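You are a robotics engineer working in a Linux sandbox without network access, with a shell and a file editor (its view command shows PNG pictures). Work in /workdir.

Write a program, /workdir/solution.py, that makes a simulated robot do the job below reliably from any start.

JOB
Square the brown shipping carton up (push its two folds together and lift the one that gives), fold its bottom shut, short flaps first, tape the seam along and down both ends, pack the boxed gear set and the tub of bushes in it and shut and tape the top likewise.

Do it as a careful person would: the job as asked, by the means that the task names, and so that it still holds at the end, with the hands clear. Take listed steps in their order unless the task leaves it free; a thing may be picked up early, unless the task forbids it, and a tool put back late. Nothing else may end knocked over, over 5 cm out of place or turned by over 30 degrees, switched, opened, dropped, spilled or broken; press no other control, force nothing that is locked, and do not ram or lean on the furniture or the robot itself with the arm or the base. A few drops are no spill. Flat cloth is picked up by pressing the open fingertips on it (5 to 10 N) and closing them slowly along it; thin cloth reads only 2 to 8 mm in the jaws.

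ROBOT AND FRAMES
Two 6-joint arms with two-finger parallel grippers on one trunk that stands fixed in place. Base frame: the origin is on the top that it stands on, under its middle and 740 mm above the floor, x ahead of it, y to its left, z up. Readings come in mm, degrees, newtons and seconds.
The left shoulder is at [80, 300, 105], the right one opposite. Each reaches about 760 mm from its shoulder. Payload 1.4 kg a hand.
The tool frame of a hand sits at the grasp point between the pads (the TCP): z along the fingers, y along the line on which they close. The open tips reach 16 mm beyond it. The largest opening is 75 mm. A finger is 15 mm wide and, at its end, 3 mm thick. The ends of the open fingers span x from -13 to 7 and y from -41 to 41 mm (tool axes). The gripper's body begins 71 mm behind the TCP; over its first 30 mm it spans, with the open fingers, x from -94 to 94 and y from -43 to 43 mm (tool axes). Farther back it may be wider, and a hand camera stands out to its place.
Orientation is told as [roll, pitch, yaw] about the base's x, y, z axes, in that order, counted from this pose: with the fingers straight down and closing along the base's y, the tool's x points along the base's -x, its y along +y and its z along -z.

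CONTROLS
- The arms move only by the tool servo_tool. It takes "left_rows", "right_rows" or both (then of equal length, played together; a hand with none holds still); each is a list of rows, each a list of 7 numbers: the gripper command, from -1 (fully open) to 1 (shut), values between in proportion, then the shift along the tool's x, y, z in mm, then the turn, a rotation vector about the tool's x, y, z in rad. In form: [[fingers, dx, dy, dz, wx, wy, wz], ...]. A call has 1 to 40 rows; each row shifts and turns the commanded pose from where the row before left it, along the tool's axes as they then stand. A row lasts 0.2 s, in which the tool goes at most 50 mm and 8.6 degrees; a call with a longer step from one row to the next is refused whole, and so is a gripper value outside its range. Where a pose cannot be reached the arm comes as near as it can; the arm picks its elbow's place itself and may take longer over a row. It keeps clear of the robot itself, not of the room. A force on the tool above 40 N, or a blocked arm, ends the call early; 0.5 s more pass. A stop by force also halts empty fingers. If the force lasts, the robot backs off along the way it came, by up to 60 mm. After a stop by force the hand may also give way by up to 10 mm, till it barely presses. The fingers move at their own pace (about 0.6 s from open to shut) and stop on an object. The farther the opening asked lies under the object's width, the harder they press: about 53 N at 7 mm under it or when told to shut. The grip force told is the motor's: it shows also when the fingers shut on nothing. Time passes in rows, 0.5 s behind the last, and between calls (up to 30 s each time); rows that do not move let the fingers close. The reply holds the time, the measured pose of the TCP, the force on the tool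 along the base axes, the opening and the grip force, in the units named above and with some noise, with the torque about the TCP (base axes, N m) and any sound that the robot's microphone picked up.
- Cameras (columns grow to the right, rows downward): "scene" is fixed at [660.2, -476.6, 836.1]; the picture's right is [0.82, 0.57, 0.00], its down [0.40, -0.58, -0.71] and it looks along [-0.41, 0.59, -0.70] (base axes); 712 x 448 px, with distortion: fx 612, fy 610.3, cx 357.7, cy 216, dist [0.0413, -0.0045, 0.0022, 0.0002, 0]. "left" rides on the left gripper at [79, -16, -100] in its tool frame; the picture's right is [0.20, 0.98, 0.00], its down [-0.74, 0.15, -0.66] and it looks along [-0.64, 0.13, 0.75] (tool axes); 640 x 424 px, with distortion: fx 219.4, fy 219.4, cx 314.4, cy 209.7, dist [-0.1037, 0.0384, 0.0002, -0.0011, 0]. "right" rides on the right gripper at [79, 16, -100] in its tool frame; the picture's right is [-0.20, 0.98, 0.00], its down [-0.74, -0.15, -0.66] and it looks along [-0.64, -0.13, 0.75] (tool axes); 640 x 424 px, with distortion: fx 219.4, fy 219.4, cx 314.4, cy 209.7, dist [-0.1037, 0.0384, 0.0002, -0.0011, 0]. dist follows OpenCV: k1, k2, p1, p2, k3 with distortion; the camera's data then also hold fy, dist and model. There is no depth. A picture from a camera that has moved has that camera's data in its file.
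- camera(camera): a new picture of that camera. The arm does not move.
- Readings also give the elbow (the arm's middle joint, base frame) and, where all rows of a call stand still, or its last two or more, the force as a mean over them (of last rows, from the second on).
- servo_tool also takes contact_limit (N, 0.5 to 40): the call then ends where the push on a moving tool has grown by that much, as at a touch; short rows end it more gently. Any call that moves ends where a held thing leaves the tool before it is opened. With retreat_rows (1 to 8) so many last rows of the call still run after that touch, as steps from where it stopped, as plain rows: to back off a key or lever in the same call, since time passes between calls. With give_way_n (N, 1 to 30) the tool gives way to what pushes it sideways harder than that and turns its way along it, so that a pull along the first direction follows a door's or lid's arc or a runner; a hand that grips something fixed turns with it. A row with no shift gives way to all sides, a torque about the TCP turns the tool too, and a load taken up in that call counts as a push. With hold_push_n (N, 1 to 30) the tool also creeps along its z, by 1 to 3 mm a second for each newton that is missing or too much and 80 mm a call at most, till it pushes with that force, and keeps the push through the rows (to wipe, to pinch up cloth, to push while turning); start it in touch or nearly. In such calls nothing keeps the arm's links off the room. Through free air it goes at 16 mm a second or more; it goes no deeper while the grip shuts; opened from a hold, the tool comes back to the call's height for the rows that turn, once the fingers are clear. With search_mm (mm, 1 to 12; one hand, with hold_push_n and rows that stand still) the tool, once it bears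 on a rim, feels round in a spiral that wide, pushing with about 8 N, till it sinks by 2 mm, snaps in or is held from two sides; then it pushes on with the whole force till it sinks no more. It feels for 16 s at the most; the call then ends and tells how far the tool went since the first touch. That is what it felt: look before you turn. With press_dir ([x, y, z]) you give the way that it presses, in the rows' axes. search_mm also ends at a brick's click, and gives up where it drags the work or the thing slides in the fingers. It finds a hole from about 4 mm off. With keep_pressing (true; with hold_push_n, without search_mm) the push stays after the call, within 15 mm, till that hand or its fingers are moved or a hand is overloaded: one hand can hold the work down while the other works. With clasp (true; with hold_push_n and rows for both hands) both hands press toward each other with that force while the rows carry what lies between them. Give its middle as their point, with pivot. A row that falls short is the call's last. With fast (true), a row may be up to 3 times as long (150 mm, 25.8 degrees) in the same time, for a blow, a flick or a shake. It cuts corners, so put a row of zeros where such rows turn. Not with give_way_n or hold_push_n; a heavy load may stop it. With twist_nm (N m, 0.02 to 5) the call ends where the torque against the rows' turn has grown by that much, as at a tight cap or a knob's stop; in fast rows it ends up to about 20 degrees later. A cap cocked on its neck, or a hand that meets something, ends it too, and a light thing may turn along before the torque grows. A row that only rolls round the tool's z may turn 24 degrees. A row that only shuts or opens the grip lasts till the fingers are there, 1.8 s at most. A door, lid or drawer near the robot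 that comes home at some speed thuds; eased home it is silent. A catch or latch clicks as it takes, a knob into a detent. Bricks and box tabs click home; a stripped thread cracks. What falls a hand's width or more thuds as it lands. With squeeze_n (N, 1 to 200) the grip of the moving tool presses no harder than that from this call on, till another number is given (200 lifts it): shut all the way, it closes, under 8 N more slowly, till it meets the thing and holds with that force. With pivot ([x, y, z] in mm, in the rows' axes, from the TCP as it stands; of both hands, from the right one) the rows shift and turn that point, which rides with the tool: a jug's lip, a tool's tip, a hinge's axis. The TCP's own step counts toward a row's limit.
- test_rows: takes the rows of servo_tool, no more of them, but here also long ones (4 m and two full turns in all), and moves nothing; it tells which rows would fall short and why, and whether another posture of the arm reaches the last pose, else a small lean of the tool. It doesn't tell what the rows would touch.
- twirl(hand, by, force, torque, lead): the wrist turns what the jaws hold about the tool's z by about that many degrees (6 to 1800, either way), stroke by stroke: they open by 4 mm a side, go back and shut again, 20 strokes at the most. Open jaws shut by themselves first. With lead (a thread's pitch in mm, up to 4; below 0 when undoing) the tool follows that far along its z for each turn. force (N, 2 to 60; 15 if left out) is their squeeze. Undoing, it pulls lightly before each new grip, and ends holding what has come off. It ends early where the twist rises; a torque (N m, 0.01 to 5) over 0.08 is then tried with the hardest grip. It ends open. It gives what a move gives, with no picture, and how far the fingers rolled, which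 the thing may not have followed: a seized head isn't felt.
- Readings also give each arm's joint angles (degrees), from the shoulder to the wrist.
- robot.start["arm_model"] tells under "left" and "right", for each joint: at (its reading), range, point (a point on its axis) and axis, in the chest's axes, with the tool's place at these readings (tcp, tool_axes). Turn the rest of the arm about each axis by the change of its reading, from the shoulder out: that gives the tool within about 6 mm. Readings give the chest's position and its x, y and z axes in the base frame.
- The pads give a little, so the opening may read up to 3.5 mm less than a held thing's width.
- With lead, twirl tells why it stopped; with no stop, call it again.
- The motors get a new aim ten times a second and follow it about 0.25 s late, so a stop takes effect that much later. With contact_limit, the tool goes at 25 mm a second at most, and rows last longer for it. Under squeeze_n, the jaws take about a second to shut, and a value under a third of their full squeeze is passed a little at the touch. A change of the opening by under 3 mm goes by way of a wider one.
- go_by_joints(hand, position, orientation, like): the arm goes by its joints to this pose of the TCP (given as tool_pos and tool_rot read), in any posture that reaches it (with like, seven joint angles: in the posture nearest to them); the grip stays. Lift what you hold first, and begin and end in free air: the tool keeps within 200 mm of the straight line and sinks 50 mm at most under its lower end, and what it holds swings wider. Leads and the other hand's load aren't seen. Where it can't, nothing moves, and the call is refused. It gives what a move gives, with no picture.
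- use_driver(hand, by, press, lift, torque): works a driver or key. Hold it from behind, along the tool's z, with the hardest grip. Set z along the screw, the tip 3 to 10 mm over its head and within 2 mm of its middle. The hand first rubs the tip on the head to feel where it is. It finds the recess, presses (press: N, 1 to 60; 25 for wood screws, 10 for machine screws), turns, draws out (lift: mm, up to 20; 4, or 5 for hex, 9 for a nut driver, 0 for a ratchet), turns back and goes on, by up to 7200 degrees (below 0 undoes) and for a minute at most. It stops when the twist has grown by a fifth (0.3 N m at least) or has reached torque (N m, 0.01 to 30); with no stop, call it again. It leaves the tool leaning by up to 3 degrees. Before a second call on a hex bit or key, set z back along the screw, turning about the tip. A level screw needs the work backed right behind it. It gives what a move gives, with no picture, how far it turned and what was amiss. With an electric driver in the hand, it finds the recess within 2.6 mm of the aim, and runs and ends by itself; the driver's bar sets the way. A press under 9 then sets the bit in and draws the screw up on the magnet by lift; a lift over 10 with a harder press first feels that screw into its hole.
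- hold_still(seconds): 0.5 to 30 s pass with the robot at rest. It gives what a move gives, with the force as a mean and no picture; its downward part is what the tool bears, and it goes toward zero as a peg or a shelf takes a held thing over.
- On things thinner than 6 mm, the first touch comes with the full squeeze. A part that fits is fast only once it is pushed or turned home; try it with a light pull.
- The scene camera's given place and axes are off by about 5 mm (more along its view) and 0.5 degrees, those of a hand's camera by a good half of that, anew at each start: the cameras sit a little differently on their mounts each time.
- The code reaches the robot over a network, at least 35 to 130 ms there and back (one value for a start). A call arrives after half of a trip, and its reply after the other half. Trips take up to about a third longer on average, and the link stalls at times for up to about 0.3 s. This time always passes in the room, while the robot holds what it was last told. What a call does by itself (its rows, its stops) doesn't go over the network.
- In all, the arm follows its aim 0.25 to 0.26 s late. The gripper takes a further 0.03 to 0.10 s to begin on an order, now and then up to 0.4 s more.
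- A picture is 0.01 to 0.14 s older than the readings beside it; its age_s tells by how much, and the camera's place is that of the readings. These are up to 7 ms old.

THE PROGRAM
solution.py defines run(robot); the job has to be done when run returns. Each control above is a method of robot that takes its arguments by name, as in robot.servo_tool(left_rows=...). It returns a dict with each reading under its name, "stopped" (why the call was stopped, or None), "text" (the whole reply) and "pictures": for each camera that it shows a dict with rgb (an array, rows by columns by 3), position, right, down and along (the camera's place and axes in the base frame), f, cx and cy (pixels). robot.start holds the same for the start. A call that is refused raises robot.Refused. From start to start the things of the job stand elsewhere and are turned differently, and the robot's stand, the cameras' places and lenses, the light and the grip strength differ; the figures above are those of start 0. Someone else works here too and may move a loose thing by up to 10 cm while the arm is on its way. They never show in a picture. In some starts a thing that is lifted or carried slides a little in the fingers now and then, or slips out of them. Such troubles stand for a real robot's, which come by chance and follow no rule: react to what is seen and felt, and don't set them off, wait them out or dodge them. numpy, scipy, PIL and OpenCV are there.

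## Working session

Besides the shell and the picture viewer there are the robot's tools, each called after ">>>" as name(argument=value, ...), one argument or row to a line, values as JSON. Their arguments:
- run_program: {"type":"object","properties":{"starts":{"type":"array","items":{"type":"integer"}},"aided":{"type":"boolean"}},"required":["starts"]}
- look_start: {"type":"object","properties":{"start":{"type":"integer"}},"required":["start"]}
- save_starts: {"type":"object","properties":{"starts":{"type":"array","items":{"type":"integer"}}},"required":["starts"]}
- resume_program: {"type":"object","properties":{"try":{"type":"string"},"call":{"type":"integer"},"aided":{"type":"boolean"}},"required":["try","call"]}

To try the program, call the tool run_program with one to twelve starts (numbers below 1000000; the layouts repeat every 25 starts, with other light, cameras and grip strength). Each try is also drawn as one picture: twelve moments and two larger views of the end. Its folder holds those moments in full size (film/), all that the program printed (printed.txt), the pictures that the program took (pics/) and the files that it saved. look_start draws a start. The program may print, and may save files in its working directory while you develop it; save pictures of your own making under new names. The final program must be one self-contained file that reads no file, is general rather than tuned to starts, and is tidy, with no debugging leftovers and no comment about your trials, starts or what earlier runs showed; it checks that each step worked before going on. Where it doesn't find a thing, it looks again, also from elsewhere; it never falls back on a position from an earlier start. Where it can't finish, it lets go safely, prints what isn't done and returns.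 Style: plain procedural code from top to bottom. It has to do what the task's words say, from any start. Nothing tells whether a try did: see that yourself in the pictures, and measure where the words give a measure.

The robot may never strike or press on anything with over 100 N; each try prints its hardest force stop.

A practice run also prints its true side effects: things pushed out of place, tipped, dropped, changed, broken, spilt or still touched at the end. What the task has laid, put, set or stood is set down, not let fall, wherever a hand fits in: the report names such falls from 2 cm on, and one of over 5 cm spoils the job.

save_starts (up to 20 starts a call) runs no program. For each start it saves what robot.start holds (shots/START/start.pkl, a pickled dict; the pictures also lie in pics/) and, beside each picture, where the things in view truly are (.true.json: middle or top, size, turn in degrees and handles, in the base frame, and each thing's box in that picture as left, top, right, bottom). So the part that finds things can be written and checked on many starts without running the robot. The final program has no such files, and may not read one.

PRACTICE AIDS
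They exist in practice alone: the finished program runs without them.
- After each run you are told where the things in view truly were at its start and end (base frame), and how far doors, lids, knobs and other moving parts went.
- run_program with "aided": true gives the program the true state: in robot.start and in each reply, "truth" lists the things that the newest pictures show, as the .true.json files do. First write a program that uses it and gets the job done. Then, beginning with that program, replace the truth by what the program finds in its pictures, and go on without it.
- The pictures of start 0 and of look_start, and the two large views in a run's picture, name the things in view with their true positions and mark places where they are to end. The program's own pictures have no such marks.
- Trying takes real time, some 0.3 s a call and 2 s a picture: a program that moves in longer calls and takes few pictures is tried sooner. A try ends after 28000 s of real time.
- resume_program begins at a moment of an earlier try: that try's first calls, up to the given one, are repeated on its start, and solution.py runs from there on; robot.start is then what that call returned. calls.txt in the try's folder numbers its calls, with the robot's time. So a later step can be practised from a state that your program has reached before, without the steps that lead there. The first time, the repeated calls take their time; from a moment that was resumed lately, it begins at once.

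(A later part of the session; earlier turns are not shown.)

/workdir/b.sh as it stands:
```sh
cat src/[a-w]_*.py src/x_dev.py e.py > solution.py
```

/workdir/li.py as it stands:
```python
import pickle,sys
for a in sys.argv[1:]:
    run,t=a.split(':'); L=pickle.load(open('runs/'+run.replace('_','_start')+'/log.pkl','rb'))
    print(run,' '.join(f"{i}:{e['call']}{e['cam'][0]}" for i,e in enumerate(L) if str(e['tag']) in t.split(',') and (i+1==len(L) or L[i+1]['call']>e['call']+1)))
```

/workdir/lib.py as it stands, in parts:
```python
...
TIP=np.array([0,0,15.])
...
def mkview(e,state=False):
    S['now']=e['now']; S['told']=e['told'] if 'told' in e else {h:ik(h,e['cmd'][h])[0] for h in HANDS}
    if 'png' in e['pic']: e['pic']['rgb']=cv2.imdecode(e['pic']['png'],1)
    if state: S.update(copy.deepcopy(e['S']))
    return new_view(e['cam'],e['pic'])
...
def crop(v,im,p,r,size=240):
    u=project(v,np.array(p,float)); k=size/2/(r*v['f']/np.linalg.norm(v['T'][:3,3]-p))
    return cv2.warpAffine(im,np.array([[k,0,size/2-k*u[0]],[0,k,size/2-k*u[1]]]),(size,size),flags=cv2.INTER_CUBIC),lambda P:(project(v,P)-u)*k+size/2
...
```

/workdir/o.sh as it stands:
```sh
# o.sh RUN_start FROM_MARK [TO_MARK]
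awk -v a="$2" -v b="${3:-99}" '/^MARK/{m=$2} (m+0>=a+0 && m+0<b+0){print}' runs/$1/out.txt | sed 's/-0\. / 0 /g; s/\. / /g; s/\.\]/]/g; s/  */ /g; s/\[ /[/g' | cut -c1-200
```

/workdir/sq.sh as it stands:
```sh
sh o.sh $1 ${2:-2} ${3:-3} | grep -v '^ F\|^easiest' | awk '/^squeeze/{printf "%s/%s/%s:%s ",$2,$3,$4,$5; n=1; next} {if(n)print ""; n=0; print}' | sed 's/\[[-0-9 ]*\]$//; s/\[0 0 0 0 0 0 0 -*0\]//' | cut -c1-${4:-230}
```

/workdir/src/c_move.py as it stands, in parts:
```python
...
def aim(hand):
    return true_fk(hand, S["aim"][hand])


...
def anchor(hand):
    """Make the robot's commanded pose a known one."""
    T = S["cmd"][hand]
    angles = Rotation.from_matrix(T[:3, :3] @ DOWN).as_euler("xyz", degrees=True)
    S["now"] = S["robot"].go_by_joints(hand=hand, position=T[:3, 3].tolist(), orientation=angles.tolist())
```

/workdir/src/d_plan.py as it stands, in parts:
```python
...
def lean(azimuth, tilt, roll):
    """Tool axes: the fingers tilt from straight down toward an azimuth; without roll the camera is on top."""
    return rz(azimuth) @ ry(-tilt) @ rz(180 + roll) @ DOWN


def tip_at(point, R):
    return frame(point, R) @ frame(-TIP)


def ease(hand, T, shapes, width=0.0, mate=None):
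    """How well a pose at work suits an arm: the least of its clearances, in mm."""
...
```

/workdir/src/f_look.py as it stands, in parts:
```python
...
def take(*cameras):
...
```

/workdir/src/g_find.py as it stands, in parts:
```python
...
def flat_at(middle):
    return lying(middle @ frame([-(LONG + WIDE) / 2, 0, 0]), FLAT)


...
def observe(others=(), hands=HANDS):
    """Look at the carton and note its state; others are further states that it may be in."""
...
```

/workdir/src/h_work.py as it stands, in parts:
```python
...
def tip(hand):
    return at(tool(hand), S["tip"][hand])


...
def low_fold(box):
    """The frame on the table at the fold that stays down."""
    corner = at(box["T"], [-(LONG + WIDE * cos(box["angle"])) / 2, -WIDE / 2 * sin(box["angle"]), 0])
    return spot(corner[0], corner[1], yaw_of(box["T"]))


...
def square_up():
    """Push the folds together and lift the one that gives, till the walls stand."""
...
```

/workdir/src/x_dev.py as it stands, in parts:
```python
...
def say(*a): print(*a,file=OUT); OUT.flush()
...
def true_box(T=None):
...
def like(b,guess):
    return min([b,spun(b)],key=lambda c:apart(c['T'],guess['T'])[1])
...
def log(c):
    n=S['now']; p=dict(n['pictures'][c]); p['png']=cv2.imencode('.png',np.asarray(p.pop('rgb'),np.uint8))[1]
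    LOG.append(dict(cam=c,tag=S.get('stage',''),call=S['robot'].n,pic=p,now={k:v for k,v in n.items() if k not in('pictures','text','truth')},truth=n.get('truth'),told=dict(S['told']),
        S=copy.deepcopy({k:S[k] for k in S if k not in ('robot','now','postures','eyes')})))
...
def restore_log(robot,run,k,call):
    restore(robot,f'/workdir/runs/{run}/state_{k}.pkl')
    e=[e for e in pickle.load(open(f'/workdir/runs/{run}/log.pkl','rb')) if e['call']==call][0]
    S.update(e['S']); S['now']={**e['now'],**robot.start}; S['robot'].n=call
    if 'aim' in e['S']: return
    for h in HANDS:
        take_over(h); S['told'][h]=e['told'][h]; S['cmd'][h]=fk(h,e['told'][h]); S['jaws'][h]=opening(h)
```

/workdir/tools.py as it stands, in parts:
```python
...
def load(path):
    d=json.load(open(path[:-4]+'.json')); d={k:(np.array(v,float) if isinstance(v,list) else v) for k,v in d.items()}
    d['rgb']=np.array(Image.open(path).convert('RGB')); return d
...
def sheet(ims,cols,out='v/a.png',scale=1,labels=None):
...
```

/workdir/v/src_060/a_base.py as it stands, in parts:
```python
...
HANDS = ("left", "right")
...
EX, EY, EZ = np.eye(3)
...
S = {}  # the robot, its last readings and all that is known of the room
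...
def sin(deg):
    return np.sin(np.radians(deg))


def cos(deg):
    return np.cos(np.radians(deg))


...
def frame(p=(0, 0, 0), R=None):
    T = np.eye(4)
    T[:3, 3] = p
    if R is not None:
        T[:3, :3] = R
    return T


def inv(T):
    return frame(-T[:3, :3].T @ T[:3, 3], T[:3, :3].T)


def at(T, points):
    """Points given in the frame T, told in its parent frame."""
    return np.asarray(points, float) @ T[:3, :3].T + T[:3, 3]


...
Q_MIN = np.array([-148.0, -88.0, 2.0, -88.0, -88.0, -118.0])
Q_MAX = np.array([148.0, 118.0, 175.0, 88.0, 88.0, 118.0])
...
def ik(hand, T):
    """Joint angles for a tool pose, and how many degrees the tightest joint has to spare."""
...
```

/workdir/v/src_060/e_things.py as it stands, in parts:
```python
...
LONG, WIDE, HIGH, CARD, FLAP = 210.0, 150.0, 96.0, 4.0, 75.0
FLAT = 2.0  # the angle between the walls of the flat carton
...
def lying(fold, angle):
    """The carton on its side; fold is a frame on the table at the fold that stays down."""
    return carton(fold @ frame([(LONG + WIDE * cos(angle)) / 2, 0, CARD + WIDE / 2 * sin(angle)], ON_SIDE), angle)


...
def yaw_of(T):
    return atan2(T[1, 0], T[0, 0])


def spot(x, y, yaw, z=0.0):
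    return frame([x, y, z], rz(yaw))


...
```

>>> run_program(
  starts=[6,14,22,2,12,21],
  aided=true,
)

```text
start 6: the program ran to its end; ended at 397 s after 249 calls; force stops 0; side effects: none; picture: runs/074_start6/film.png
truly, at the start (base frame, mm): boxed gear set middle [175.0, 201.0, 18.0], turned -137.0 degrees; brown shipping carton inside top [95.0, -91.0, 79.0], turned -101.0 degrees; tub of bushes middle [144.0, 93.0, 19.0], turned 86.0 degrees; brown shipping carton back top flap middle [191.0, -264.0, 11.0], turned to 0.0 degrees (shut 90.0, open 0.0); red tape gun middle [224.0, -470.0, 29.0], turned 11.0 degrees; brown shipping carton front top flap middle [221.0, -117.0, 2.0], turned to 0.0 degrees (shut 90.0, open 0.0); brown shipping carton back wall middle [107.0, -247.0, 11.0], turned to 178.0 degrees (shut 90.0, open 0.0); carton leaflet middle [464.0, -108.0, 133.0], turned -100.0 degrees; brown shipping carton left top flap middle [223.0, -86.0, 8.0], turned to 0.0 degrees (shut 90.0, open 0.0); brown shipping carton left wall middle [142.0, -70.0, 8.0], turned to 2.0 degrees (shut 90.0, open 0.0); brown shipping carton right bottom flap middle [20.0, -260.0, 4.0], turned to -0.0 degrees (shut 90.0, open 0.0); brown shipping carton back bottom flap middle [22.0, -230.0, 11.0], turned to 0.0 degrees (shut 90.0, open 0.0); brown shipping carton front bottom flap middle [51.0, -83.0, 2.0], turned to 0.0 degrees (shut 90.0, open 0.0); blue motor lead middle [149.0, 520.0, 3.0]; brown shipping carton left bottom flap middle [61.0, -54.0, 8.0], turned to 0.0 degrees (shut 90.0, open 0.0); blue plug middle [25.0, 494.0, 7.0], turned 90.0 degrees
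truly, at the end (base frame, mm): brown shipping carton middle [212.0, 23.0, 2.0], turned -91.0 degrees; boxed gear set middle [376.0, 292.0, 18.0], turned 180.0 degrees; brown shipping carton inside top [170.0, 24.0, 79.0], turned -91.0 degrees; tub of bushes middle [358.0, 398.0, 19.0], turned 86.0 degrees; brown shipping carton left wall middle [213.0, 53.0, 8.0], turned to 2.0 degrees (shut 90.0, open 0.0); brown shipping carton left top flap middle [295.0, 51.0, 8.0], turned to -0.0 degrees (shut 90.0, open 0.0); brown shipping carton left bottom flap middle [131.0, 55.0, 9.0], turned to -0.6 degrees (shut 90.0, open 0.0); brown shipping carton front top flap middle [299.0, 21.0, 2.0], turned to 0.4 degrees (shut 90.0, open 0.0); brown shipping carton back wall middle [209.0, -127.0, 11.0], turned to 178.0 degrees (shut 90.0, open 0.0); brown shipping carton front bottom flap middle [126.0, 25.0, 2.0], turned to 0.6 degrees (shut 90.0, open 0.0); brown shipping carton back top flap middle [295.0, -129.0, 11.0], turned to -0.0 degrees (shut 90.0, open 0.0); brown shipping carton back bottom flap middle [122.0, -124.0, 11.0], turned to 0.2 degrees (shut 90.0, open 0.0); red tape gun middle [224.0, -470.0, 29.0], turned 11.0 degrees; carton leaflet middle [464.0, -108.0, 133.0], turned -100.0 degrees; blue motor lead middle [149.0, 520.0, 3.0]; blue plug middle [25.0, 494.0, 7.0], turned 90.0 degrees
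truly, parts that move: brown shipping carton back top flap turns from 90 (shut) to 0 (open) degrees: 0 at the start, -0.3 to 0.2 on the way, -0 at the end; brown shipping carton front top flap turns from 90 (shut) to 0 (open) degrees: 0 at the start, 0 to 0.5 on the way, 0.4 at the end; brown shipping carton back wall turns from 90 (shut) to 0 (open) degrees: 178 at the start, 170.5 to 178 on the way, 178 at the end; brown shipping carton left top flap turns from 90 (shut) to 0 (open) degrees: 0 at the start, -0.1 to 0.1 on the way, -0 at the end; brown shipping carton left wall turns from 90 (shut) to 0 (open) degrees: 2 at the start, 2 to 9.5 on the way, 2 at the end; brown shipping carton right bottom flap turns from 90 (shut) to 0 (open) degrees: -0 at the start, -0 to -0 on the way, -0 at the end; brown shipping carton back bottom flap turns from 90 (shut) to 0 (open) degrees: 0 at the start, 0 to 8.2 on the way, 0.2 at the end; brown shipping carton front bottom flap turns from 90 (shut) to 0 (open) degrees: 0 at the start, 0 to 2.5 on the way, 0.6 at the end
Could not square the carton up: the walls do not stay up

start 14: the program ran to its end; ended at 313 s after 159 calls; force stops 0; side effects: none; picture: runs/074_start14/film.png
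truly, at the start (base frame, mm): brown shipping carton middle [165.0, 90.0, 2.0], turned 90.0 degrees; boxed gear set middle [292.0, -169.0, 18.0], turned 140.0 degrees; brown shipping carton inside top [207.0, 90.0, 79.0], turned 90.0 degrees; tub of bushes middle [83.0, -92.0, 19.0], turned 27.0 degrees; brown shipping carton back bottom flap middle [251.0, 240.0, 11.0], turned to 0.0 degrees (shut 90.0, open 0.0); brown shipping carton back wall middle [165.0, 240.0, 11.0], turned to 178.0 degrees (shut 90.0, open 0.0); blue plug middle [275.0, -494.0, 7.0], turned -90.0 degrees; brown shipping carton front bottom flap middle [251.0, 90.0, 2.0], turned to 0.0 degrees (shut 90.0, open 0.0); brown shipping carton left bottom flap middle [247.0, 60.0, 8.0], turned to 0.0 degrees (shut 90.0, open 0.0); blue plug middle [275.0, -546.0, 7.0], turned -90.0 degrees; brown shipping carton back top flap middle [79.0, 240.0, 11.0], turned to 0.0 degrees (shut 90.0, open 0.0); brown shipping carton left wall middle [165.0, 60.0, 8.0], turned to 2.0 degrees (shut 90.0, open 0.0); red tape gun middle [136.0, 491.0, 29.0], turned -170.0 degrees; blue motor lead middle [151.0, -520.0, 3.0]; brown shipping carton front top flap middle [79.0, 90.0, 2.0], turned to 0.0 degrees (shut 90.0, open 0.0); brown shipping carton left top flap middle [83.0, 60.0, 8.0], turned to 0.0 degrees (shut 90.0, open 0.0)
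truly, at the end (base frame, mm): brown shipping carton middle [231.0, -15.0, 2.0], turned 90.0 degrees; boxed gear set middle [285.0, -338.0, 18.0], turned 91.0 degrees; brown shipping carton left top flap middle [149.0, -122.0, 79.0], turned to -0.0 degrees (shut 90.0, open 0.0); brown shipping carton left wall middle [231.0, -122.0, 79.0], turned to 90.1 degrees (shut 90.0, open 0.0); brown shipping carton back top flap middle [145.0, -16.0, 155.0], turned to -0.0 degrees (shut 90.0, open 0.0); brown shipping carton back wall middle [231.0, -16.0, 155.0], turned to 89.9 degrees (shut 90.0, open 0.0); brown shipping carton right wall middle [231.0, 91.0, 79.0], turned to 90.1 degrees (shut 90.0, open 0.0); brown shipping carton right top flap middle [149.0, 91.0, 79.0], turned to -0.0 degrees (shut 90.0, open 0.0); brown shipping carton left bottom flap middle [313.0, -123.0, 79.0], turned to 0.0 degrees (shut 90.0, open 0.0); brown shipping carton right bottom flap middle [314.0, 91.0, 79.0], turned to -0.0 degrees (shut 90.0, open 0.0); brown shipping carton back bottom flap middle [317.0, -16.0, 155.0], turned to 0.0 degrees (shut 90.0, open 0.0); brown shipping carton front top flap middle [145.0, -15.0, 2.0], turned to 0.2 degrees (shut 90.0, open 0.0); brown shipping carton front bottom flap middle [317.0, -16.0, 2.0], turned to 0.2 degrees (shut 90.0, open 0.0); blue plug middle [275.0, -494.0, 7.0], turned -90.0 degrees; red tape gun middle [136.0, 491.0, 29.0], turned -170.0 degrees; blue motor lead middle [151.0, -520.0, 3.0]
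truly, parts that move: brown shipping carton back bottom flap turns from 90 (shut) to 0 (open) degrees: 0 at the start, 0 to 0 on the way, 0 at the end; brown shipping carton back wall turns from 90 (shut) to 0 (open) degrees: 178 at the start, 45 to 178 on the way, 89.9 at the end; brown shipping carton front bottom flap turns from 90 (shut) to 0 (open) degrees: 0 at the start, 0 to 0.2 on the way, 0.2 at the end; brown shipping carton left bottom flap turns from 90 (shut) to 0 (open) degrees: 0 at the start, 0 to 0 on the way, 0 at the end; brown shipping carton back top flap turns from 90 (shut) to 0 (open) degrees: 0 at the start, 0 to 0 on the way, -0 at the end; brown shipping carton left wall turns from 90 (shut) to 0 (open) degrees: 2 at the start, 2 to 135 on the way, 90.1 at the end; brown shipping carton front top flap turns from 90 (shut) to 0 (open) degrees: 0 at the start, 0 to 0.3 on the way, 0.2 at the end; brown shipping carton left top flap turns from 90 (shut) to 0 (open) degrees: 0 at the start, 0 to 0 on the way, -0 at the end

start 22: the program ran to its end; ended at 213 s after 113 calls; force stops 1, the hardest at 40 N; side effects: none; picture: runs/074_start22/film.png
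truly, at the start (base frame, mm): brown shipping carton middle [149.0, -34.0, 2.0], turned -113.0 degrees; boxed gear set middle [222.0, 213.0, 18.0], turned 153.0 degrees; brown shipping carton inside top [111.0, -17.0, 79.0], turned -113.0 degrees; tub of bushes middle [8.0, 124.0, 19.0], turned 116.0 degrees; red tape gun middle [290.0, -381.0, 29.0], turned -2.0 degrees; carton leaflet middle [441.0, 65.0, 133.0], turned -87.0 degrees; brown shipping carton back top flap middle [170.0, -206.0, 11.0], turned to 0.0 degrees (shut 90.0, open 0.0); brown shipping carton front top flap middle [229.0, -68.0, 2.0], turned to 0.0 degrees (shut 90.0, open 0.0); brown shipping carton left top flap middle [237.0, -39.0, 8.0], turned to 0.0 degrees (shut 90.0, open 0.0); brown shipping carton back wall middle [90.0, -172.0, 11.0], turned to 178.0 degrees (shut 90.0, open 0.0); brown shipping carton left wall middle [161.0, -6.0, 8.0], turned to 2.0 degrees (shut 90.0, open 0.0); brown shipping carton right wall middle [78.0, -199.0, 4.0], turned to 2.0 degrees (shut 90.0, open 0.0); brown shipping carton left bottom flap middle [85.0, 26.0, 8.0], turned to 0.0 degrees (shut 90.0, open 0.0); blue motor lead middle [149.0, 620.0, 3.0]; brown shipping carton front bottom flap middle [70.0, 0.0, 2.0], turned to 0.0 degrees (shut 90.0, open 0.0); brown shipping carton right bottom flap middle [3.0, -167.0, 4.0], turned to -0.0 degrees (shut 90.0, open 0.0)
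truly, at the end (base frame, mm): brown shipping carton middle [205.0, 6.0, 2.0], turned -92.0 degrees; boxed gear set middle [347.0, 455.0, 18.0], turned 149.0 degrees; brown shipping carton inside top [163.0, 8.0, 79.0], turned -92.0 degrees; tub of bushes middle [8.0, 124.0, 19.0], turned 116.0 degrees; brown shipping carton right wall middle [199.0, -174.0, 4.0], turned to 2.0 degrees (shut 90.0, open 0.0); brown shipping carton right top flap middle [282.0, -176.0, 5.0], turned to 0.2 degrees (shut 90.0, open 0.0); brown shipping carton back wall middle [200.0, -143.0, 11.0], turned to 178.0 degrees (shut 90.0, open 0.0); brown shipping carton left wall middle [206.0, 36.0, 8.0], turned to 2.0 degrees (shut 90.0, open 0.0); brown shipping carton back top flap middle [287.0, -146.0, 11.0], turned to 0.2 degrees (shut 90.0, open 0.0); brown shipping carton left top flap middle [289.0, 34.0, 8.0], turned to 0.1 degrees (shut 90.0, open 0.0); brown shipping carton front top flap middle [292.0, 3.0, 2.0], turned to 0.3 degrees (shut 90.0, open 0.0); brown shipping carton left bottom flap middle [124.0, 39.0, 9.0], turned to -0.7 degrees (shut 90.0, open 0.0); brown shipping carton back bottom flap middle [114.0, -140.0, 11.0], turned to 0.5 degrees (shut 90.0, open 0.0); brown shipping carton front bottom flap middle [119.0, 9.0, 2.0], turned to 0.6 degrees (shut 90.0, open 0.0); red tape gun middle [290.0, -381.0, 29.0], turned -2.0 degrees; carton leaflet middle [441.0, 65.0, 133.0], turned -87.0 degrees
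truly, parts that move: brown shipping carton back top flap turns from 90 (shut) to 0 (open) degrees: 0 at the start, 0 to 0.2 on the way, 0.2 at the end; brown shipping carton front top flap turns from 90 (shut) to 0 (open) degrees: 0 at the start, 0 to 0.3 on the way, 0.3 at the end; brown shipping carton left top flap turns from 90 (shut) to 0 (open) degrees: 0 at the start, 0 to 0.1 on the way, 0.1 at the end; brown shipping carton back wall turns from 90 (shut) to 0 (open) degrees: 178 at the start, 170.5 to 178 on the way, 178 at the end; brown shipping carton left wall turns from 90 (shut) to 0 (open) degrees: 2 at the start, 2 to 9.5 on the way, 2 at the end; brown shipping carton right wall turns from 90 (shut) to 0 (open) degrees: 2 at the start, 2 to 9.5 on the way, 2 at the end; brown shipping carton left bottom flap turns from 90 (shut) to 0 (open) degrees: 0 at the start, -0.7 to 0 on the way, -0.7 at the end; brown shipping carton front bottom flap turns from 90 (shut) to 0 (open) degrees: 0 at the start, 0 to 1 on the way, 0.6 at the end
Could not square the carton up: the robot stopped short (stopped in row 4 (left hand): the force on the tool passed its limit at 40 N (the readings are from after the stop); the commanded pose is now the measured one)

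start 2: the program ran to its end; ended at 308 s after 154 calls; force stops 0; side effects: none; picture: runs/074_start2/film.png
truly, at the start (base frame, mm): brown shipping carton middle [170.0, 108.0, 2.0], turned 93.0 degrees; boxed gear set middle [257.0, -143.0, 18.0], turned -126.0 degrees; brown shipping carton inside top [212.0, 110.0, 79.0], turned 93.0 degrees; tub of bushes middle [145.0, -113.0, 19.0], turned 88.0 degrees; brown shipping carton back bottom flap middle [250.0, 262.0, 11.0], turned to 0.0 degrees (shut 90.0, open 0.0); blue plug middle [325.0, -444.0, 7.0], turned -90.0 degrees; blue plug middle [325.0, -496.0, 7.0], turned -90.0 degrees; brown shipping carton front bottom flap middle [257.0, 112.0, 2.0], turned to 0.0 degrees (shut 90.0, open 0.0); brown shipping carton back wall middle [163.0, 258.0, 11.0], turned to 178.0 degrees (shut 90.0, open 0.0); brown shipping carton left bottom flap middle [254.0, 82.0, 8.0], turned to 0.0 degrees (shut 90.0, open 0.0); blue motor lead middle [201.0, -470.0, 3.0]; brown shipping carton left wall middle [172.0, 78.0, 8.0], turned to 2.0 degrees (shut 90.0, open 0.0); brown shipping carton back top flap middle [77.0, 254.0, 11.0], turned to 0.0 degrees (shut 90.0, open 0.0); red tape gun middle [129.0, 528.0, 29.0], turned -159.0 degrees; brown shipping carton front top flap middle [84.0, 104.0, 2.0], turned to 0.0 degrees (shut 90.0, open 0.0); brown shipping carton left top flap middle [89.0, 74.0, 8.0], turned to 0.0 degrees (shut 90.0, open 0.0)
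truly, at the end (base frame, mm): brown shipping carton middle [225.0, -22.0, 2.0], turned 89.0 degrees; boxed gear set middle [341.0, -265.0, 18.0], turned -92.0 degrees; tub of bushes middle [341.0, 453.0, 19.0], turned 133.0 degrees; brown shipping carton left top flap middle [141.0, -123.0, 79.0], turned to 0.0 degrees (shut 90.0, open 0.0); brown shipping carton left wall middle [223.0, -124.0, 79.0], turned to 86.7 degrees (shut 90.0, open 0.0); brown shipping carton back top flap middle [138.0, -12.0, 155.0], turned to 0.0 degrees (shut 90.0, open 0.0); brown shipping carton back wall middle [225.0, -13.0, 155.0], turned to 93.3 degrees (shut 90.0, open 0.0); brown shipping carton right wall middle [226.0, 89.0, 79.0], turned to 86.7 degrees (shut 90.0, open 0.0); brown shipping carton right top flap middle [143.0, 90.0, 78.0], turned to -0.0 degrees (shut 90.0, open 0.0); brown shipping carton left bottom flap middle [306.0, -125.0, 79.0], turned to 0.4 degrees (shut 90.0, open 0.0); brown shipping carton back bottom flap middle [311.0, -14.0, 155.0], turned to -0.0 degrees (shut 90.0, open 0.0); brown shipping carton right bottom flap middle [308.0, 89.0, 78.0], turned to -0.0 degrees (shut 90.0, open 0.0); brown shipping carton front top flap middle [138.0, -21.0, 2.0], turned to 0.1 degrees (shut 90.0, open 0.0); brown shipping carton front bottom flap middle [311.0, -23.0, 2.0], turned to 0.2 degrees (shut 90.0, open 0.0); blue motor lead middle [201.0, -470.0, 3.0]; blue plug middle [325.0, -444.0, 7.0], turned -90.0 degrees
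truly, parts that move: brown shipping carton back bottom flap turns from 90 (shut) to 0 (open) degrees: 0 at the start, 0 to 0 on the way, -0 at the end; brown shipping carton front bottom flap turns from 90 (shut) to 0 (open) degrees: 0 at the start, 0 to 0.2 on the way, 0.2 at the end; brown shipping carton back wall turns from 90 (shut) to 0 (open) degrees: 178 at the start, 45 to 178 on the way, 93.3 at the end; brown shipping carton left bottom flap turns from 90 (shut) to 0 (open) degrees: 0 at the start, 0 to 0.4 on the way, 0.4 at the end; brown shipping carton left wall turns from 90 (shut) to 0 (open) degrees: 2 at the start, 2 to 135 on the way, 86.7 at the end; brown shipping carton back top flap turns from 90 (shut) to 0 (open) degrees: 0 at the start, 0 to 0 on the way, 0 at the end; brown shipping carton front top flap turns from 90 (shut) to 0 (open) degrees: 0 at the start, 0 to 0.1 on the way, 0.1 at the end; brown shipping carton left top flap turns from 90 (shut) to 0 (open) degrees: 0 at the start, 0 to 0 on the way, 0 at the end

start 12: the program ran to its end; ended at 257 s after 136 calls; force stops 0; side effects: order box right is still touched; order box is still touched; picture: runs/074_start12/film.png
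truly, at the start (base frame, mm): brown shipping carton middle [124.0, -107.0, 2.0], turned -90.0 degrees; boxed gear set middle [111.0, 97.0, 18.0], turned 78.0 degrees; brown shipping carton inside top [82.0, -107.0, 79.0], turned -90.0 degrees; tub of bushes middle [216.0, 163.0, 19.0], turned -137.0 degrees; brown shipping carton back top flap middle [211.0, -256.0, 11.0], turned to 0.0 degrees (shut 90.0, open 0.0); carton leaflet middle [501.0, -91.0, 133.0], turned -93.0 degrees; brown shipping carton front top flap middle [210.0, -106.0, 2.0], turned to 0.0 degrees (shut 90.0, open 0.0); red tape gun middle [152.0, -465.0, 29.0], turned -4.0 degrees; brown shipping carton back wall middle [125.0, -257.0, 11.0], turned to 178.0 degrees (shut 90.0, open 0.0); brown shipping carton left top flap middle [206.0, -76.0, 8.0], turned to 0.0 degrees (shut 90.0, open 0.0); blue motor lead middle [149.0, 520.0, 3.0]; brown shipping carton left wall middle [124.0, -77.0, 8.0], turned to 2.0 degrees (shut 90.0, open 0.0); brown shipping carton back bottom flap middle [39.0, -257.0, 11.0], turned to 0.0 degrees (shut 90.0, open 0.0); brown shipping carton front bottom flap middle [38.0, -107.0, 2.0], turned to 0.0 degrees (shut 90.0, open 0.0); brown shipping carton left bottom flap middle [41.0, -77.0, 8.0], turned to 0.0 degrees (shut 90.0, open 0.0)
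truly, at the end (base frame, mm): brown shipping carton middle [237.0, 28.0, 5.0], turned -93.0 degrees; boxed gear set middle [385.0, 290.0, 18.0], turned 179.0 degrees; brown shipping carton inside top [195.0, 28.0, 82.0], turned -93.0 degrees; tub of bushes middle [373.0, 391.0, 19.0], turned -136.0 degrees; brown shipping carton left wall middle [239.0, 73.0, 55.0], turned to 37.0 degrees (shut 90.0, open 0.0); brown shipping carton back wall middle [231.0, -94.0, 95.0], turned to 143.0 degrees (shut 90.0, open 0.0); brown shipping carton left bottom flap middle [157.0, 78.0, 55.0], turned to -1.3 degrees (shut 90.0, open 0.0); brown shipping carton left top flap middle [321.0, 69.0, 55.0], turned to 0.0 degrees (shut 90.0, open 0.0); brown shipping carton right bottom flap middle [146.0, -135.0, 45.0], turned to -0.6 degrees (shut 90.0, open 0.0); brown shipping carton back top flap middle [317.0, -98.0, 95.0], turned to 0.0 degrees (shut 90.0, open 0.0); brown shipping carton back bottom flap middle [145.0, -90.0, 95.0], turned to 0.5 degrees (shut 90.0, open 0.0); brown shipping carton front bottom flap middle [151.0, 33.0, 6.0], turned to 1.3 degrees (shut 90.0, open 0.0); brown shipping carton front top flap middle [323.0, 24.0, 5.0], turned to 0.0 degrees (shut 90.0, open 0.0); red tape gun middle [152.0, -465.0, 29.0], turned -4.0 degrees; carton leaflet middle [501.0, -91.0, 133.0], turned -93.0 degrees
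truly, parts that move: brown shipping carton back top flap turns from 90 (shut) to 0 (open) degrees: 0 at the start, 0 to 0 on the way, 0 at the end; brown shipping carton front top flap turns from 90 (shut) to 0 (open) degrees: 0 at the start, 0 to 0.1 on the way, 0 at the end; brown shipping carton back wall turns from 90 (shut) to 0 (open) degrees: 178 at the start, 143 to 178 on the way, 143 at the end; brown shipping carton left top flap turns from 90 (shut) to 0 (open) degrees: 0 at the start, 0 to 0 on the way, 0 at the end; brown shipping carton left wall turns from 90 (shut) to 0 (open) degrees: 2 at the start, 2 to 37 on the way, 37 at the end; brown shipping carton back bottom flap turns from 90 (shut) to 0 (open) degrees: 0 at the start, 0 to 5 on the way, 0.5 at the end; brown shipping carton front bottom flap turns from 90 (shut) to 0 (open) degrees: 0 at the start, 0 to 2 on the way, 1.3 at the end; brown shipping carton left bottom flap turns from 90 (shut) to 0 (open) degrees: 0 at the start, -1.4 to 0 on the way, -1.3 at the end
Could not square the carton up: a pose is out of reach

start 21: the program ran to its end; ended at 228 s after 122 calls; force stops 1, the hardest at 40 N; side effects: order box is still touched; order box right is still touched; order box left is still touched; picture: runs/074_start21/film.png
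truly, at the start (base frame, mm): boxed gear set middle [170.0, -103.0, 18.0], turned -115.0 degrees; brown shipping carton inside top [224.0, 119.0, 79.0], turned 67.0 degrees; tub of bushes middle [239.0, -238.0, 19.0], turned 83.0 degrees; brown shipping carton right bottom flap middle [331.0, 269.0, 4.0], turned to -0.0 degrees (shut 90.0, open 0.0); brown shipping carton back bottom flap middle [323.0, 240.0, 11.0], turned to 0.0 degrees (shut 90.0, open 0.0); brown shipping carton back wall middle [243.0, 273.0, 11.0], turned to 178.0 degrees (shut 90.0, open 0.0); brown shipping carton back top flap middle [163.0, 307.0, 11.0], turned to 0.0 degrees (shut 90.0, open 0.0); blue plug middle [275.0, -494.0, 7.0], turned -90.0 degrees; brown shipping carton front bottom flap middle [265.0, 102.0, 2.0], turned to 0.0 degrees (shut 90.0, open 0.0); brown shipping carton left bottom flap middle [250.0, 75.0, 8.0], turned to 0.0 degrees (shut 90.0, open 0.0); blue plug middle [275.0, -546.0, 7.0], turned -90.0 degrees; brown shipping carton left wall middle [174.0, 107.0, 8.0], turned to 2.0 degrees (shut 90.0, open 0.0); brown shipping carton front top flap middle [106.0, 168.0, 2.0], turned to 0.0 degrees (shut 90.0, open 0.0); red tape gun middle [159.0, 515.0, 29.0], turned -179.0 degrees; blue motor lead middle [151.0, -520.0, 3.0]; brown shipping carton left top flap middle [98.0, 139.0, 8.0], turned to 0.0 degrees (shut 90.0, open 0.0)
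truly, at the end (base frame, mm): brown shipping carton middle [231.0, -35.0, 3.0], turned 89.0 degrees; boxed gear set middle [301.0, -368.0, 18.0], turned -91.0 degrees; brown shipping carton inside top [273.0, -37.0, 80.0], turned 89.0 degrees; tub of bushes middle [239.0, -246.0, 19.0], turned 79.0 degrees; brown shipping carton left wall middle [230.0, -79.0, 48.0], turned to 33.6 degrees (shut 90.0, open 0.0); brown shipping carton right wall middle [234.0, 133.0, 47.0], turned to 33.6 degrees (shut 90.0, open 0.0); brown shipping carton back wall middle [234.0, 89.0, 92.0], turned to 146.4 degrees (shut 90.0, open 0.0); brown shipping carton left bottom flap middle [313.0, -81.0, 48.0], turned to -0.0 degrees (shut 90.0, open 0.0); brown shipping carton left top flap middle [148.0, -78.0, 48.0], turned to -0.0 degrees (shut 90.0, open 0.0); brown shipping carton right bottom flap middle [317.0, 131.0, 47.0], turned to -0.0 degrees (shut 90.0, open 0.0); brown shipping carton back bottom flap middle [320.0, 87.0, 92.0], turned to -0.0 degrees (shut 90.0, open 0.0); brown shipping carton back top flap middle [147.0, 90.0, 92.0], turned to -0.0 degrees (shut 90.0, open 0.0); brown shipping carton front bottom flap middle [317.0, -37.0, 4.0], turned to 1.3 degrees (shut 90.0, open 0.0); brown shipping carton front top flap middle [145.0, -33.0, 4.0], turned to 0.4 degrees (shut 90.0, open 0.0); red tape gun middle [159.0, 515.0, 29.0], turned -179.0 degrees; blue plug middle [275.0, -494.0, 7.0], turned -90.0 degrees
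truly, parts that move: brown shipping carton right bottom flap turns from 90 (shut) to 0 (open) degrees: -0 at the start, -0 to -0 on the way, -0 at the end; brown shipping carton back bottom flap turns from 90 (shut) to 0 (open) degrees: 0 at the start, 0 to 0 on the way, -0 at the end; brown shipping carton back wall turns from 90 (shut) to 0 (open) degrees: 178 at the start, 146.2 to 178 on the way, 146.4 at the end; brown shipping carton back top flap turns from 90 (shut) to 0 (open) degrees: 0 at the start, 0 to 0 on the way, -0 at the end; brown shipping carton front bottom flap turns from 90 (shut) to 0 (open) degrees: 0 at the start, 0 to 1.3 on the way, 1.3 at the end; brown shipping carton left bottom flap turns from 90 (shut) to 0 (open) degrees: 0 at the start, 0 to 0 on the way, -0 at the end; brown shipping carton left wall turns from 90 (shut) to 0 (open) degrees: 2 at the start, 2 to 33.8 on the way, 33.6 at the end; brown shipping carton front top flap turns from 90 (shut) to 0 (open) degrees: 0 at the start, 0 to 0.4 on the way, 0.4 at the end
Could not square the carton up: the robot stopped short (stopped in row 6 (right hand): the force on the tool passed its limit at 40 N (the readings are from after the stop); the commanded pose is now the measured one)
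```

```bash
cd /workdir; for s in 2 14 6 22 12 21; do echo "== $s $(grep MARK runs/074_start$s/out.txt | awk '{printf "%s:%s ",$2,$4}')"; sh sq.sh 074_start$s | grep '^ V\|^EXC\|/.*:' | sed 's/| err.*//' | cut -c1-190 | head -9; done; grep '^squeeze' runs/074_start22/out.txt | sed 's/array//g; s/  */ /g' | tail -3;  grep '^squeeze\|^  F' runs/074_start21/out.txt | sed 's/array//g; s/  */ /g' | tail -4
```

```text
== 2 1:52 2:83 3:154 
 V 0.95 [174 186 7] yaw 94 a 2  
 V 0.98 [201 61 7] yaw 97 a 2  
 V 0.98 [234 60 7] yaw 91 a 2  
12/3/46:1.0 16/3/49:1.8 19/3/52:2.0 20/3/42:22.0 
 V 0.78 [235 -15 79] yaw 91 a 88 [-1 0 0 1 -1 0 0 0] 
== 14 1:52 2:88 3:159 
 V 0.93 [167 164 7] yaw 89 a 2  
 V 0.98 [213 63 7] yaw 88 a 2  
 V 0.98 [232 60 7] yaw 88 a 2  
12/3/46:0.7 16/3/49:2.2 19/3/52:2.8 20/3/42:2.9 21/3/32:20.3 
 V 0.88 [231 -18 79] yaw 89 a 91 [0 0 0 1 0 0 0 -0] 
== 6 1:52 2:86 
 V 0.91 [135 -171 7] yaw -101 a 2  
 V 0.97 [185 -66 7] yaw -97 a 2  
 V 0.98 [219 -57 7] yaw -91 a 2  
12/3/46:55.3 
 V 0.98 [218 -44 7] yaw -91 a 2  
 V 0.98 [220 -58 7] yaw -91 a 2  
12/3/46:54.9 
 V 0.98 [220 -46 7] yaw -91 a 2  
 V 0.98 [221 -59 7] yaw -90 a 2  
== 22 1:52 2:68 
 V 0.96 [118 -100 7] yaw -112 a 2  
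 V 0.75 [173 -61 7] yaw -102 a 2  
 V 0.94 [206 -56 7] yaw -91 a 2  
EXC Trouble('the robot stopped short (stopped in row 4 (left hand): the force on the tool passed its limit at 40 N (the readings are from after the stop); the commanded pose is now the measu
== 12 1:53 2:86 
 V 0.8 [137 -181 7] yaw -88 a 2  
 V 0.82 [203 -64 7] yaw -92 a 2  
 V 0.85 [237 -58 7] yaw -90 a 2  
12/3/46:15.2 
EXC NoWay('a pose is out of reach') attempt:2282 > square:2149 > square_up:1403 > through:2387 > through:384
== 21 1:52 2:68 
 V 0.9 [215 206 7] yaw 69 a 2  
 V 0.95 [219 58 7] yaw 82 a 2  
 V 0.96 [232 60 7] yaw 91 a 2  
12/3/46:0.7 16/3/49:0.8 19/3/52:0.3 20/3/42:2.5 21/3/32:3.5 24/3/52:1.2 25/3/42:4.6 25/9/30:5.6 28/18/50:2.8 29/12/38:6.6 
EXC Trouble('the robot stopped short (stopped in row 6 (right hand): the force on the tool passed its limit at 40 N (the readings are from after the stop); the commanded pose is now the meas
 F 120 [23, 39] square_up
squeeze 28 18 50 2.8 (([ 5., 21., 8.]), ([ -2., -26., -4.])) (([ 0., -15., 36.]), ([ 2., 27., -15.]))
 F 121 [31, 33] square_up
squeeze 29 12 38 6.6 (([-1., 31., 2.]), ([ -0., -26., -2.])) (([ 0., -30., 15.]), ([ 0., 25., -15.]))
```

```bash
cd /workdir; for s in 6 22 12 21; do python3 li.py 074_$s:2 | cut -c1-200; done; cat q.py | head -30
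cat > e.py <<'EOF'
class Done(Exception): pass
RUN,CALL='074_start6',0
def trial(robot):
    global through
    restore_log(robot,RUN,2,CALL)
    for h in HANDS: anchor(h)
    observe([lying(low_fold(S["box"]), FLAT)])
    T0=through; n=[0]; F=inv(low_fold(S['box'])); G=S['box']['T']@inv(like(true_box(),S['box'])['T'])
    def each(paths,pushes=None,**o):
        T0(paths,pushes,**o); take('scene','left','right'); b=like(true_box(),S['box'])
        say(S['robot'].n,*[f"{h[0]} {at(F,tip(h)).round(0)} aim {at(F@aim(h),TIP).round(0)} f{(F[:3,:3]@S['now'][h+'_ft_force']).round(0)}" for h in HANDS],'folds',*at(F@G@b['T'],[[-180,-2.6,0],[180,2.6,0]]).round(0),round(b['angle']))
        n[0]+=1
        if n[0]>7: raise Done
    through=each
    square_up()
EOF
```

```text
074_6 32:91r 35:106r 38:123r 41:139r 44:156r 47:172r 50:189r 53:205r 56:221r 59:238r
074_22 30:73r 33:88r 36:105r
074_12 34:91r 37:106r 40:125r
074_21 30:73r 33:87r 36:103r
# crops round the carton: q.py cols radius size RUN:i,j,k ...
from lib import *
import sys
ims=[];labs=[]
for a in sys.argv[4:]:
    run,I=a.split(':'); L=pickle.load(open('runs/'+run.replace('_','_start')+'/log.pkl','rb'))
    for i in eval('['+I+']'):
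        v=mkview(L[i],True); ims.append(crop(v,v['rgb'],S['box']['T'][:3,3]+[0,0,20],float(sys.argv[2]),int(sys.argv[3]))[0]); labs.append(f"{run} {i%len(L)} c{L[i]['call']}")
sheet(ims,int(sys.argv[1]),labels=labs)
```

```bash
cd /workdir; sed -i "s/^RUN,CALL=.*/RUN,CALL='074_start6',123/" e.py; sh b.sh
```

```text
(no output)
```

>>> resume_program(
  try="074_start6",
  call=123,
  aided=true,
)

```text
start 6: the program ran to its end; ended at 248 s after 41 calls; force stops 0; side effects: order box is still touched; picture: runs/075_start6/film.png
truly, at the start (base frame, mm): boxed gear set middle [175.0, 201.0, 18.0], turned -137.0 degrees; brown shipping carton inside top [95.0, -91.0, 79.0], turned -101.0 degrees; tub of bushes middle [144.0, 93.0, 19.0], turned 86.0 degrees; brown shipping carton back top flap middle [191.0, -264.0, 11.0], turned to 0.0 degrees (shut 90.0, open 0.0); red tape gun middle [224.0, -470.0, 29.0], turned 11.0 degrees; brown shipping carton front top flap middle [221.0, -117.0, 2.0], turned to 0.0 degrees (shut 90.0, open 0.0); brown shipping carton back wall middle [107.0, -247.0, 11.0], turned to 178.0 degrees (shut 90.0, open 0.0); carton leaflet middle [464.0, -108.0, 133.0], turned -100.0 degrees; brown shipping carton left top flap middle [223.0, -86.0, 8.0], turned to 0.0 degrees (shut 90.0, open 0.0); brown shipping carton left wall middle [142.0, -70.0, 8.0], turned to 2.0 degrees (shut 90.0, open 0.0); brown shipping carton right bottom flap middle [20.0, -260.0, 4.0], turned to -0.0 degrees (shut 90.0, open 0.0); brown shipping carton back bottom flap middle [22.0, -230.0, 11.0], turned to 0.0 degrees (shut 90.0, open 0.0); brown shipping carton front bottom flap middle [51.0, -83.0, 2.0], turned to 0.0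 degrees (shut 90.0, open 0.0); blue motor lead middle [149.0, 520.0, 3.0]; brown shipping carton left bottom flap middle [61.0, -54.0, 8.0], turned to 0.0 degrees (shut 90.0, open 0.0); blue plug middle [25.0, 494.0, 7.0], turned 90.0 degrees
truly, at the end (base frame, mm): brown shipping carton middle [211.0, 25.0, 3.0], turned -92.0 degrees; boxed gear set middle [376.0, 292.0, 18.0], turned 180.0 degrees; brown shipping carton inside top [168.0, 26.0, 80.0], turned -92.0 degrees; tub of bushes middle [358.0, 398.0, 19.0], turned 86.0 degrees; brown shipping carton left wall middle [212.0, 55.0, 10.0], turned to 2.0 degrees (shut 90.0, open 0.0); brown shipping carton back wall middle [205.0, -124.0, 10.0], turned to 178.0 degrees (shut 90.0, open 0.0); brown shipping carton left top flap middle [294.0, 53.0, 10.0], turned to 0.0 degrees (shut 90.0, open 0.0); brown shipping carton back top flap middle [292.0, -127.0, 10.0], turned to 0.1 degrees (shut 90.0, open 0.0); brown shipping carton left bottom flap middle [129.0, 58.0, 11.0], turned to -0.7 degrees (shut 90.0, open 0.0); brown shipping carton front top flap middle [297.0, 22.0, 4.0], turned to 0.4 degrees (shut 90.0, open 0.0); brown shipping carton front bottom flap middle [124.0, 28.0, 4.0], turned to 0.6 degrees (shut 90.0, open 0.0); brown shipping carton back bottom flap middle [119.0, -121.0, 10.0], turned to 0.5 degrees (shut 90.0, open 0.0); carton leaflet middle [464.0, -108.0, 133.0], turned -100.0 degrees; red tape gun middle [224.0, -470.0, 29.0], turned 11.0 degrees; blue motor lead middle [149.0, 520.0, 3.0]; blue plug middle [25.0, 494.0, 7.0], turned 90.0 degrees
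truly, parts that move: brown shipping carton back top flap turns from 90 (shut) to 0 (open) degrees: 0 at the start, 0 to 0.1 on the way, 0.1 at the end; brown shipping carton front top flap turns from 90 (shut) to 0 (open) degrees: 0 at the start, 0 to 0.4 on the way, 0.4 at the end; brown shipping carton back wall turns from 90 (shut) to 0 (open) degrees: 178 at the start, 170.2 to 178 on the way, 178 at the end; brown shipping carton left top flap turns from 90 (shut) to 0 (open) degrees: 0 at the start, 0 to 0 on the way, 0 at the end; brown shipping carton left wall turns from 90 (shut) to 0 (open) degrees: 2 at the start, 2 to 9.8 on the way, 2 at the end; brown shipping carton right bottom flap turns from 90 (shut) to 0 (open) degrees: -0 at the start, -5.9 to -0 on the way, -0.1 at the end; brown shipping carton back bottom flap turns from 90 (shut) to 0 (open) degrees: 0 at the start, 0 to 6.5 on the way, 0.5 at the end; brown shipping carton front bottom flap turns from 90 (shut) to 0 (open) degrees: 0 at the start, 0 to 1.2 on the way, 0.6 at the end
```

```bash
cd /workdir; sed 's/-0\. / 0 /g; s/\. / /g; s/\.\]/]/g; s/  */ /g; s/\[ /[/g' runs/075_start6/out.txt | cut -c1-200
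```

```text
 V 0.98 [219 -57 7] yaw -91 a 2 [0 0 0 0 0 0 0 0] | err [11 5 0] 1.1 -0.0 [0 0 0 0 0 0 0 0]
136 l [-12 13 5] aim [-12 13 3] f[-1 0 2] r [380 13 3] aim [378 13 3] f[2 1 2] folds [0 0 4] [360 0 9] 2
140 l [-11 12 -1] aim [-9 13 -1] f[-7 2 13] r [379 14 0] aim [375 13 -1] f[7 -1 13] folds [0 0 4] [360 0 9] 2
144 l [-12 11 -1] aim [-9 13 -1] f[-6 -1 15] r [363 18 1] aim [347 13 -1] f[8 -2 10] folds [-1 0 4] [359 0 9] 2
148 l [-11 12 -0] aim [-9 13 -1] f[-14 -1 16] r [352 18 2] aim [347 13 -1] f[10 0 4] folds [-11 -1 5] [349 1 9] 2
152 l [-11 12 -0] aim [-9 13 -1] f[-11 -2 17] r [349 18 40] aim [346 18 46] f[11 -1 -7] folds [-12 -2 15] [347 1 34] 10
156 l [-12 12 -0] aim [-9 13 -1] f[-9 0 14] r [301 29 91] aim [338 18 89] f[4 -4 -2] folds [-12 -2 8] [348 0 6] 2
160 l [-12 12 0] aim [-9 13 -1] f[-9 -1 15] r [283 33 83] aim [338 19 89] f[4 -3 -2] folds [-12 -2 7] [348 0 7] 2
squeeze 12 3 46 54.8 (array([-3., -4., -2]), array([0., 0., 1])) (array([-0., 10., 15]), array([0., -10., -11]))
164 l [-12 12 -0] aim [-9 13 -1] f[-10 1 14] r [294 32 83] aim [337 19 89] f[3 -2 -3] folds [-12 -2 7] [348 0 7] 2
EXC Done() run:2357 > trial:2460 > square_up:1391 > straight:393 > each:2458
real 55
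```

```bash
cd /workdir; sed -n '/^def arm_balls/,/^def /p' src/b_*.py; cat > t23.py <<'EOF'
from lib import *
L=pickle.load(open('runs/075_start6/log.pkl','rb')); ims=[]
for e in L:
    if e['call'] in (150,151): 
        v=mkview(e,True); ims.append(crop(v,v['rgb'],np.array([110,-220,50.]),170,450)[0])
sheet(ims,2)
EOF
python3 t23.py
```

```text
def arm_balls(hand, q, opening):
    """Balls that cover an arm, hand first."""
    T, p, a = chain(hand, q)
    back = rz(q[0]) @ ry(q[1] + q[2]) @ (-60.0 * EX)
    balls = [[*(p[4] + 62 * a[4]), 36], [*(p[3] + 25 * a[4] + 0.3 * (p[4] - p[3])), 36], [*p[3], 42]]
    balls += [[*(p[3] + t * (p[2] + back - p[3])), 35] for t in (0.2, 0.4, 0.6, 0.8)]
    balls += [[*(p[2] + 0.2 * back), 50]]
    balls += [[*(p[2] + t * (p[1] - p[2])), 38] for t in (0.2, 0.4, 0.6, 0.8)]
    balls += [[*p[1], 45], [*(p[0] - 60 * EZ), 42], [*(p[0] + [0, 75, -70]), 48], [*(p[0] + [0, -75, -70]), 48]]
    return np.vstack([hand_balls(hand, T, opening), balls])


def block(T, low, high):
```

View /workdir/v/a.png

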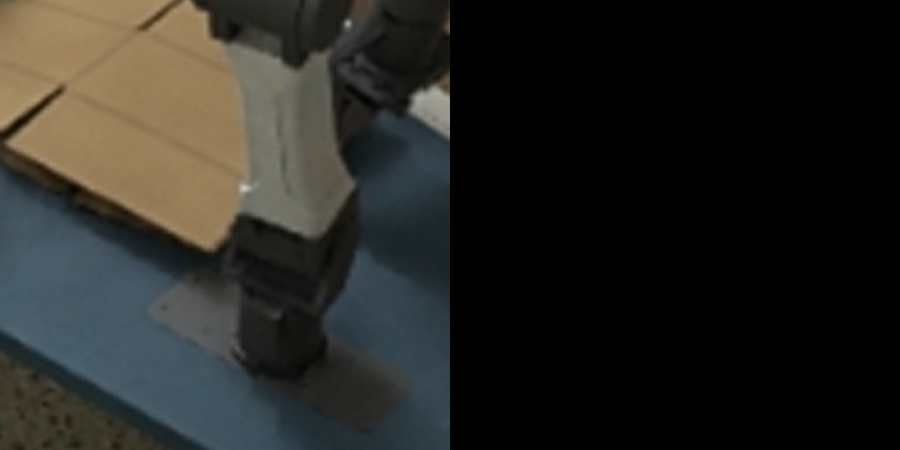

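```bash
cd /workdir; cat > t23.py <<'EOF'
from lib import *
for s,h in ((1,'left'),(-1,'right')):
  for x in (205,235):
    for y,slide in ((60,0),(25,70)):
        fold=low_fold(flat_at(spot(x,s*y,90*s))); along,yaw=fold[:3,0],yaw_of(fold)
        inward=frame(s*np.clip(228-at(fold,[360,0,0])[0],0,28)*EY); fold=fold@inv(inward)@frame([-10,0,0])
        lifting=lambda p,t,sk=0: tip_at(p,lean(yaw+180-s*sk,t,-90*s))
        P=[lifting(at(fold,[392,0,35]),15,-24),lifting(at(fold,[357,0,0]),20,-4),lifting(at(fold,[348,0,88]),4),lifting(at(fold,[348,0,88]),-11)]
        P+=[lifting(at(fold,[LONG+WIDE*cos(a)+9+slide*(a-40)/66,0,CARD+WIDE*sin(a)-12]),-5) for a in (40,60,80,106)]
        print(h,x,y,[(round(ik(h,T)[1]),int(np.argmin(np.minimum(ik(h,T)[0]-Q_MIN,Q_MAX-ik(h,T)[0])))+1,round(ease(h,T,None)[3])) for T in P])
EOF
python3 t23.py; python3 - <<'EOF'
import pickle,numpy as np
np.set_printoptions(suppress=True,precision=1)
for s in (6,12,22,21):
    n,st=pickle.load(open(f'/workdir/runs/074_start{s}/state_2.pkl','rb')); print(s,[st['errors'][h][0] for h in ('left','right')])
EOF
```

```text
left 205 60 [(33, 4, 35), (34, 3, 16), (18, 4, 63), (13, 4, 78), (15, 4, 81), (7, 4, 110), (2, 4, 109), (0, 4, 112)]
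left 205 25 [(36, 4, 56), (34, 3, 38), (19, 4, 86), (12, 4, 100), (15, 4, 104), (7, 4, 111), (2, 4, 109), (2, 4, 111)]
left 235 60 [(34, 4, 40), (36, 3, 21), (18, 4, 66), (13, 4, 79), (15, 4, 83), (7, 4, 110), (2, 4, 109), (0, 4, 111)]
left 235 25 [(36, 4, 60), (36, 3, 43), (19, 4, 88), (12, 4, 101), (15, 4, 106), (7, 4, 110), (2, 4, 109), (2, 4, 111)]
right 205 60 [(33, 4, 35), (34, 3, 16), (18, 4, 63), (13, 4, 78), (15, 4, 81), (7, 4, 110), (2, 4, 109), (0, 4, 112)]
right 205 25 [(36, 4, 56), (34, 3, 38), (19, 4, 86), (12, 4, 100), (15, 4, 104), (7, 4, 111), (2, 4, 109), (2, 4, 111)]
right 235 60 [(34, 4, 40), (36, 3, 21), (18, 4, 66), (13, 4, 79), (15, 4, 83), (7, 4, 110), (2, 4, 109), (0, 4, 111)]
right 235 25 [(36, 4, 60), (36, 3, 43), (19, 4, 88), (12, 4, 101), (15, 4, 106), (7, 4, 110), (2, 4, 109), (2, 4, 111)]
6 [array([ 0.6, -0.3,  0.5, -1.9,  0.3,  2.7]), array([ 0.4,  0.9, -0.6, -3.4,  1.1, -2.8])]
12 [array([ 2.7,  0.2,  1.3,  1.2, -2.2, -0.8]), array([ 2.8,  0.1,  0.3, -3.7, -2.5,  0.1])]
22 [array([ 0.4, -0.5,  0.6,  1. ,  0.4,  3.9]), array([ 0.4, -0.1,  0.7, -1.5,  1.6, -2.7])]
21 [array([ 1.2,  1. , -0. ,  0.6,  1.2,  1.4]), array([ 0.9, -0.1,  0.2, -3.9,  2.4, -5.6])]
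```

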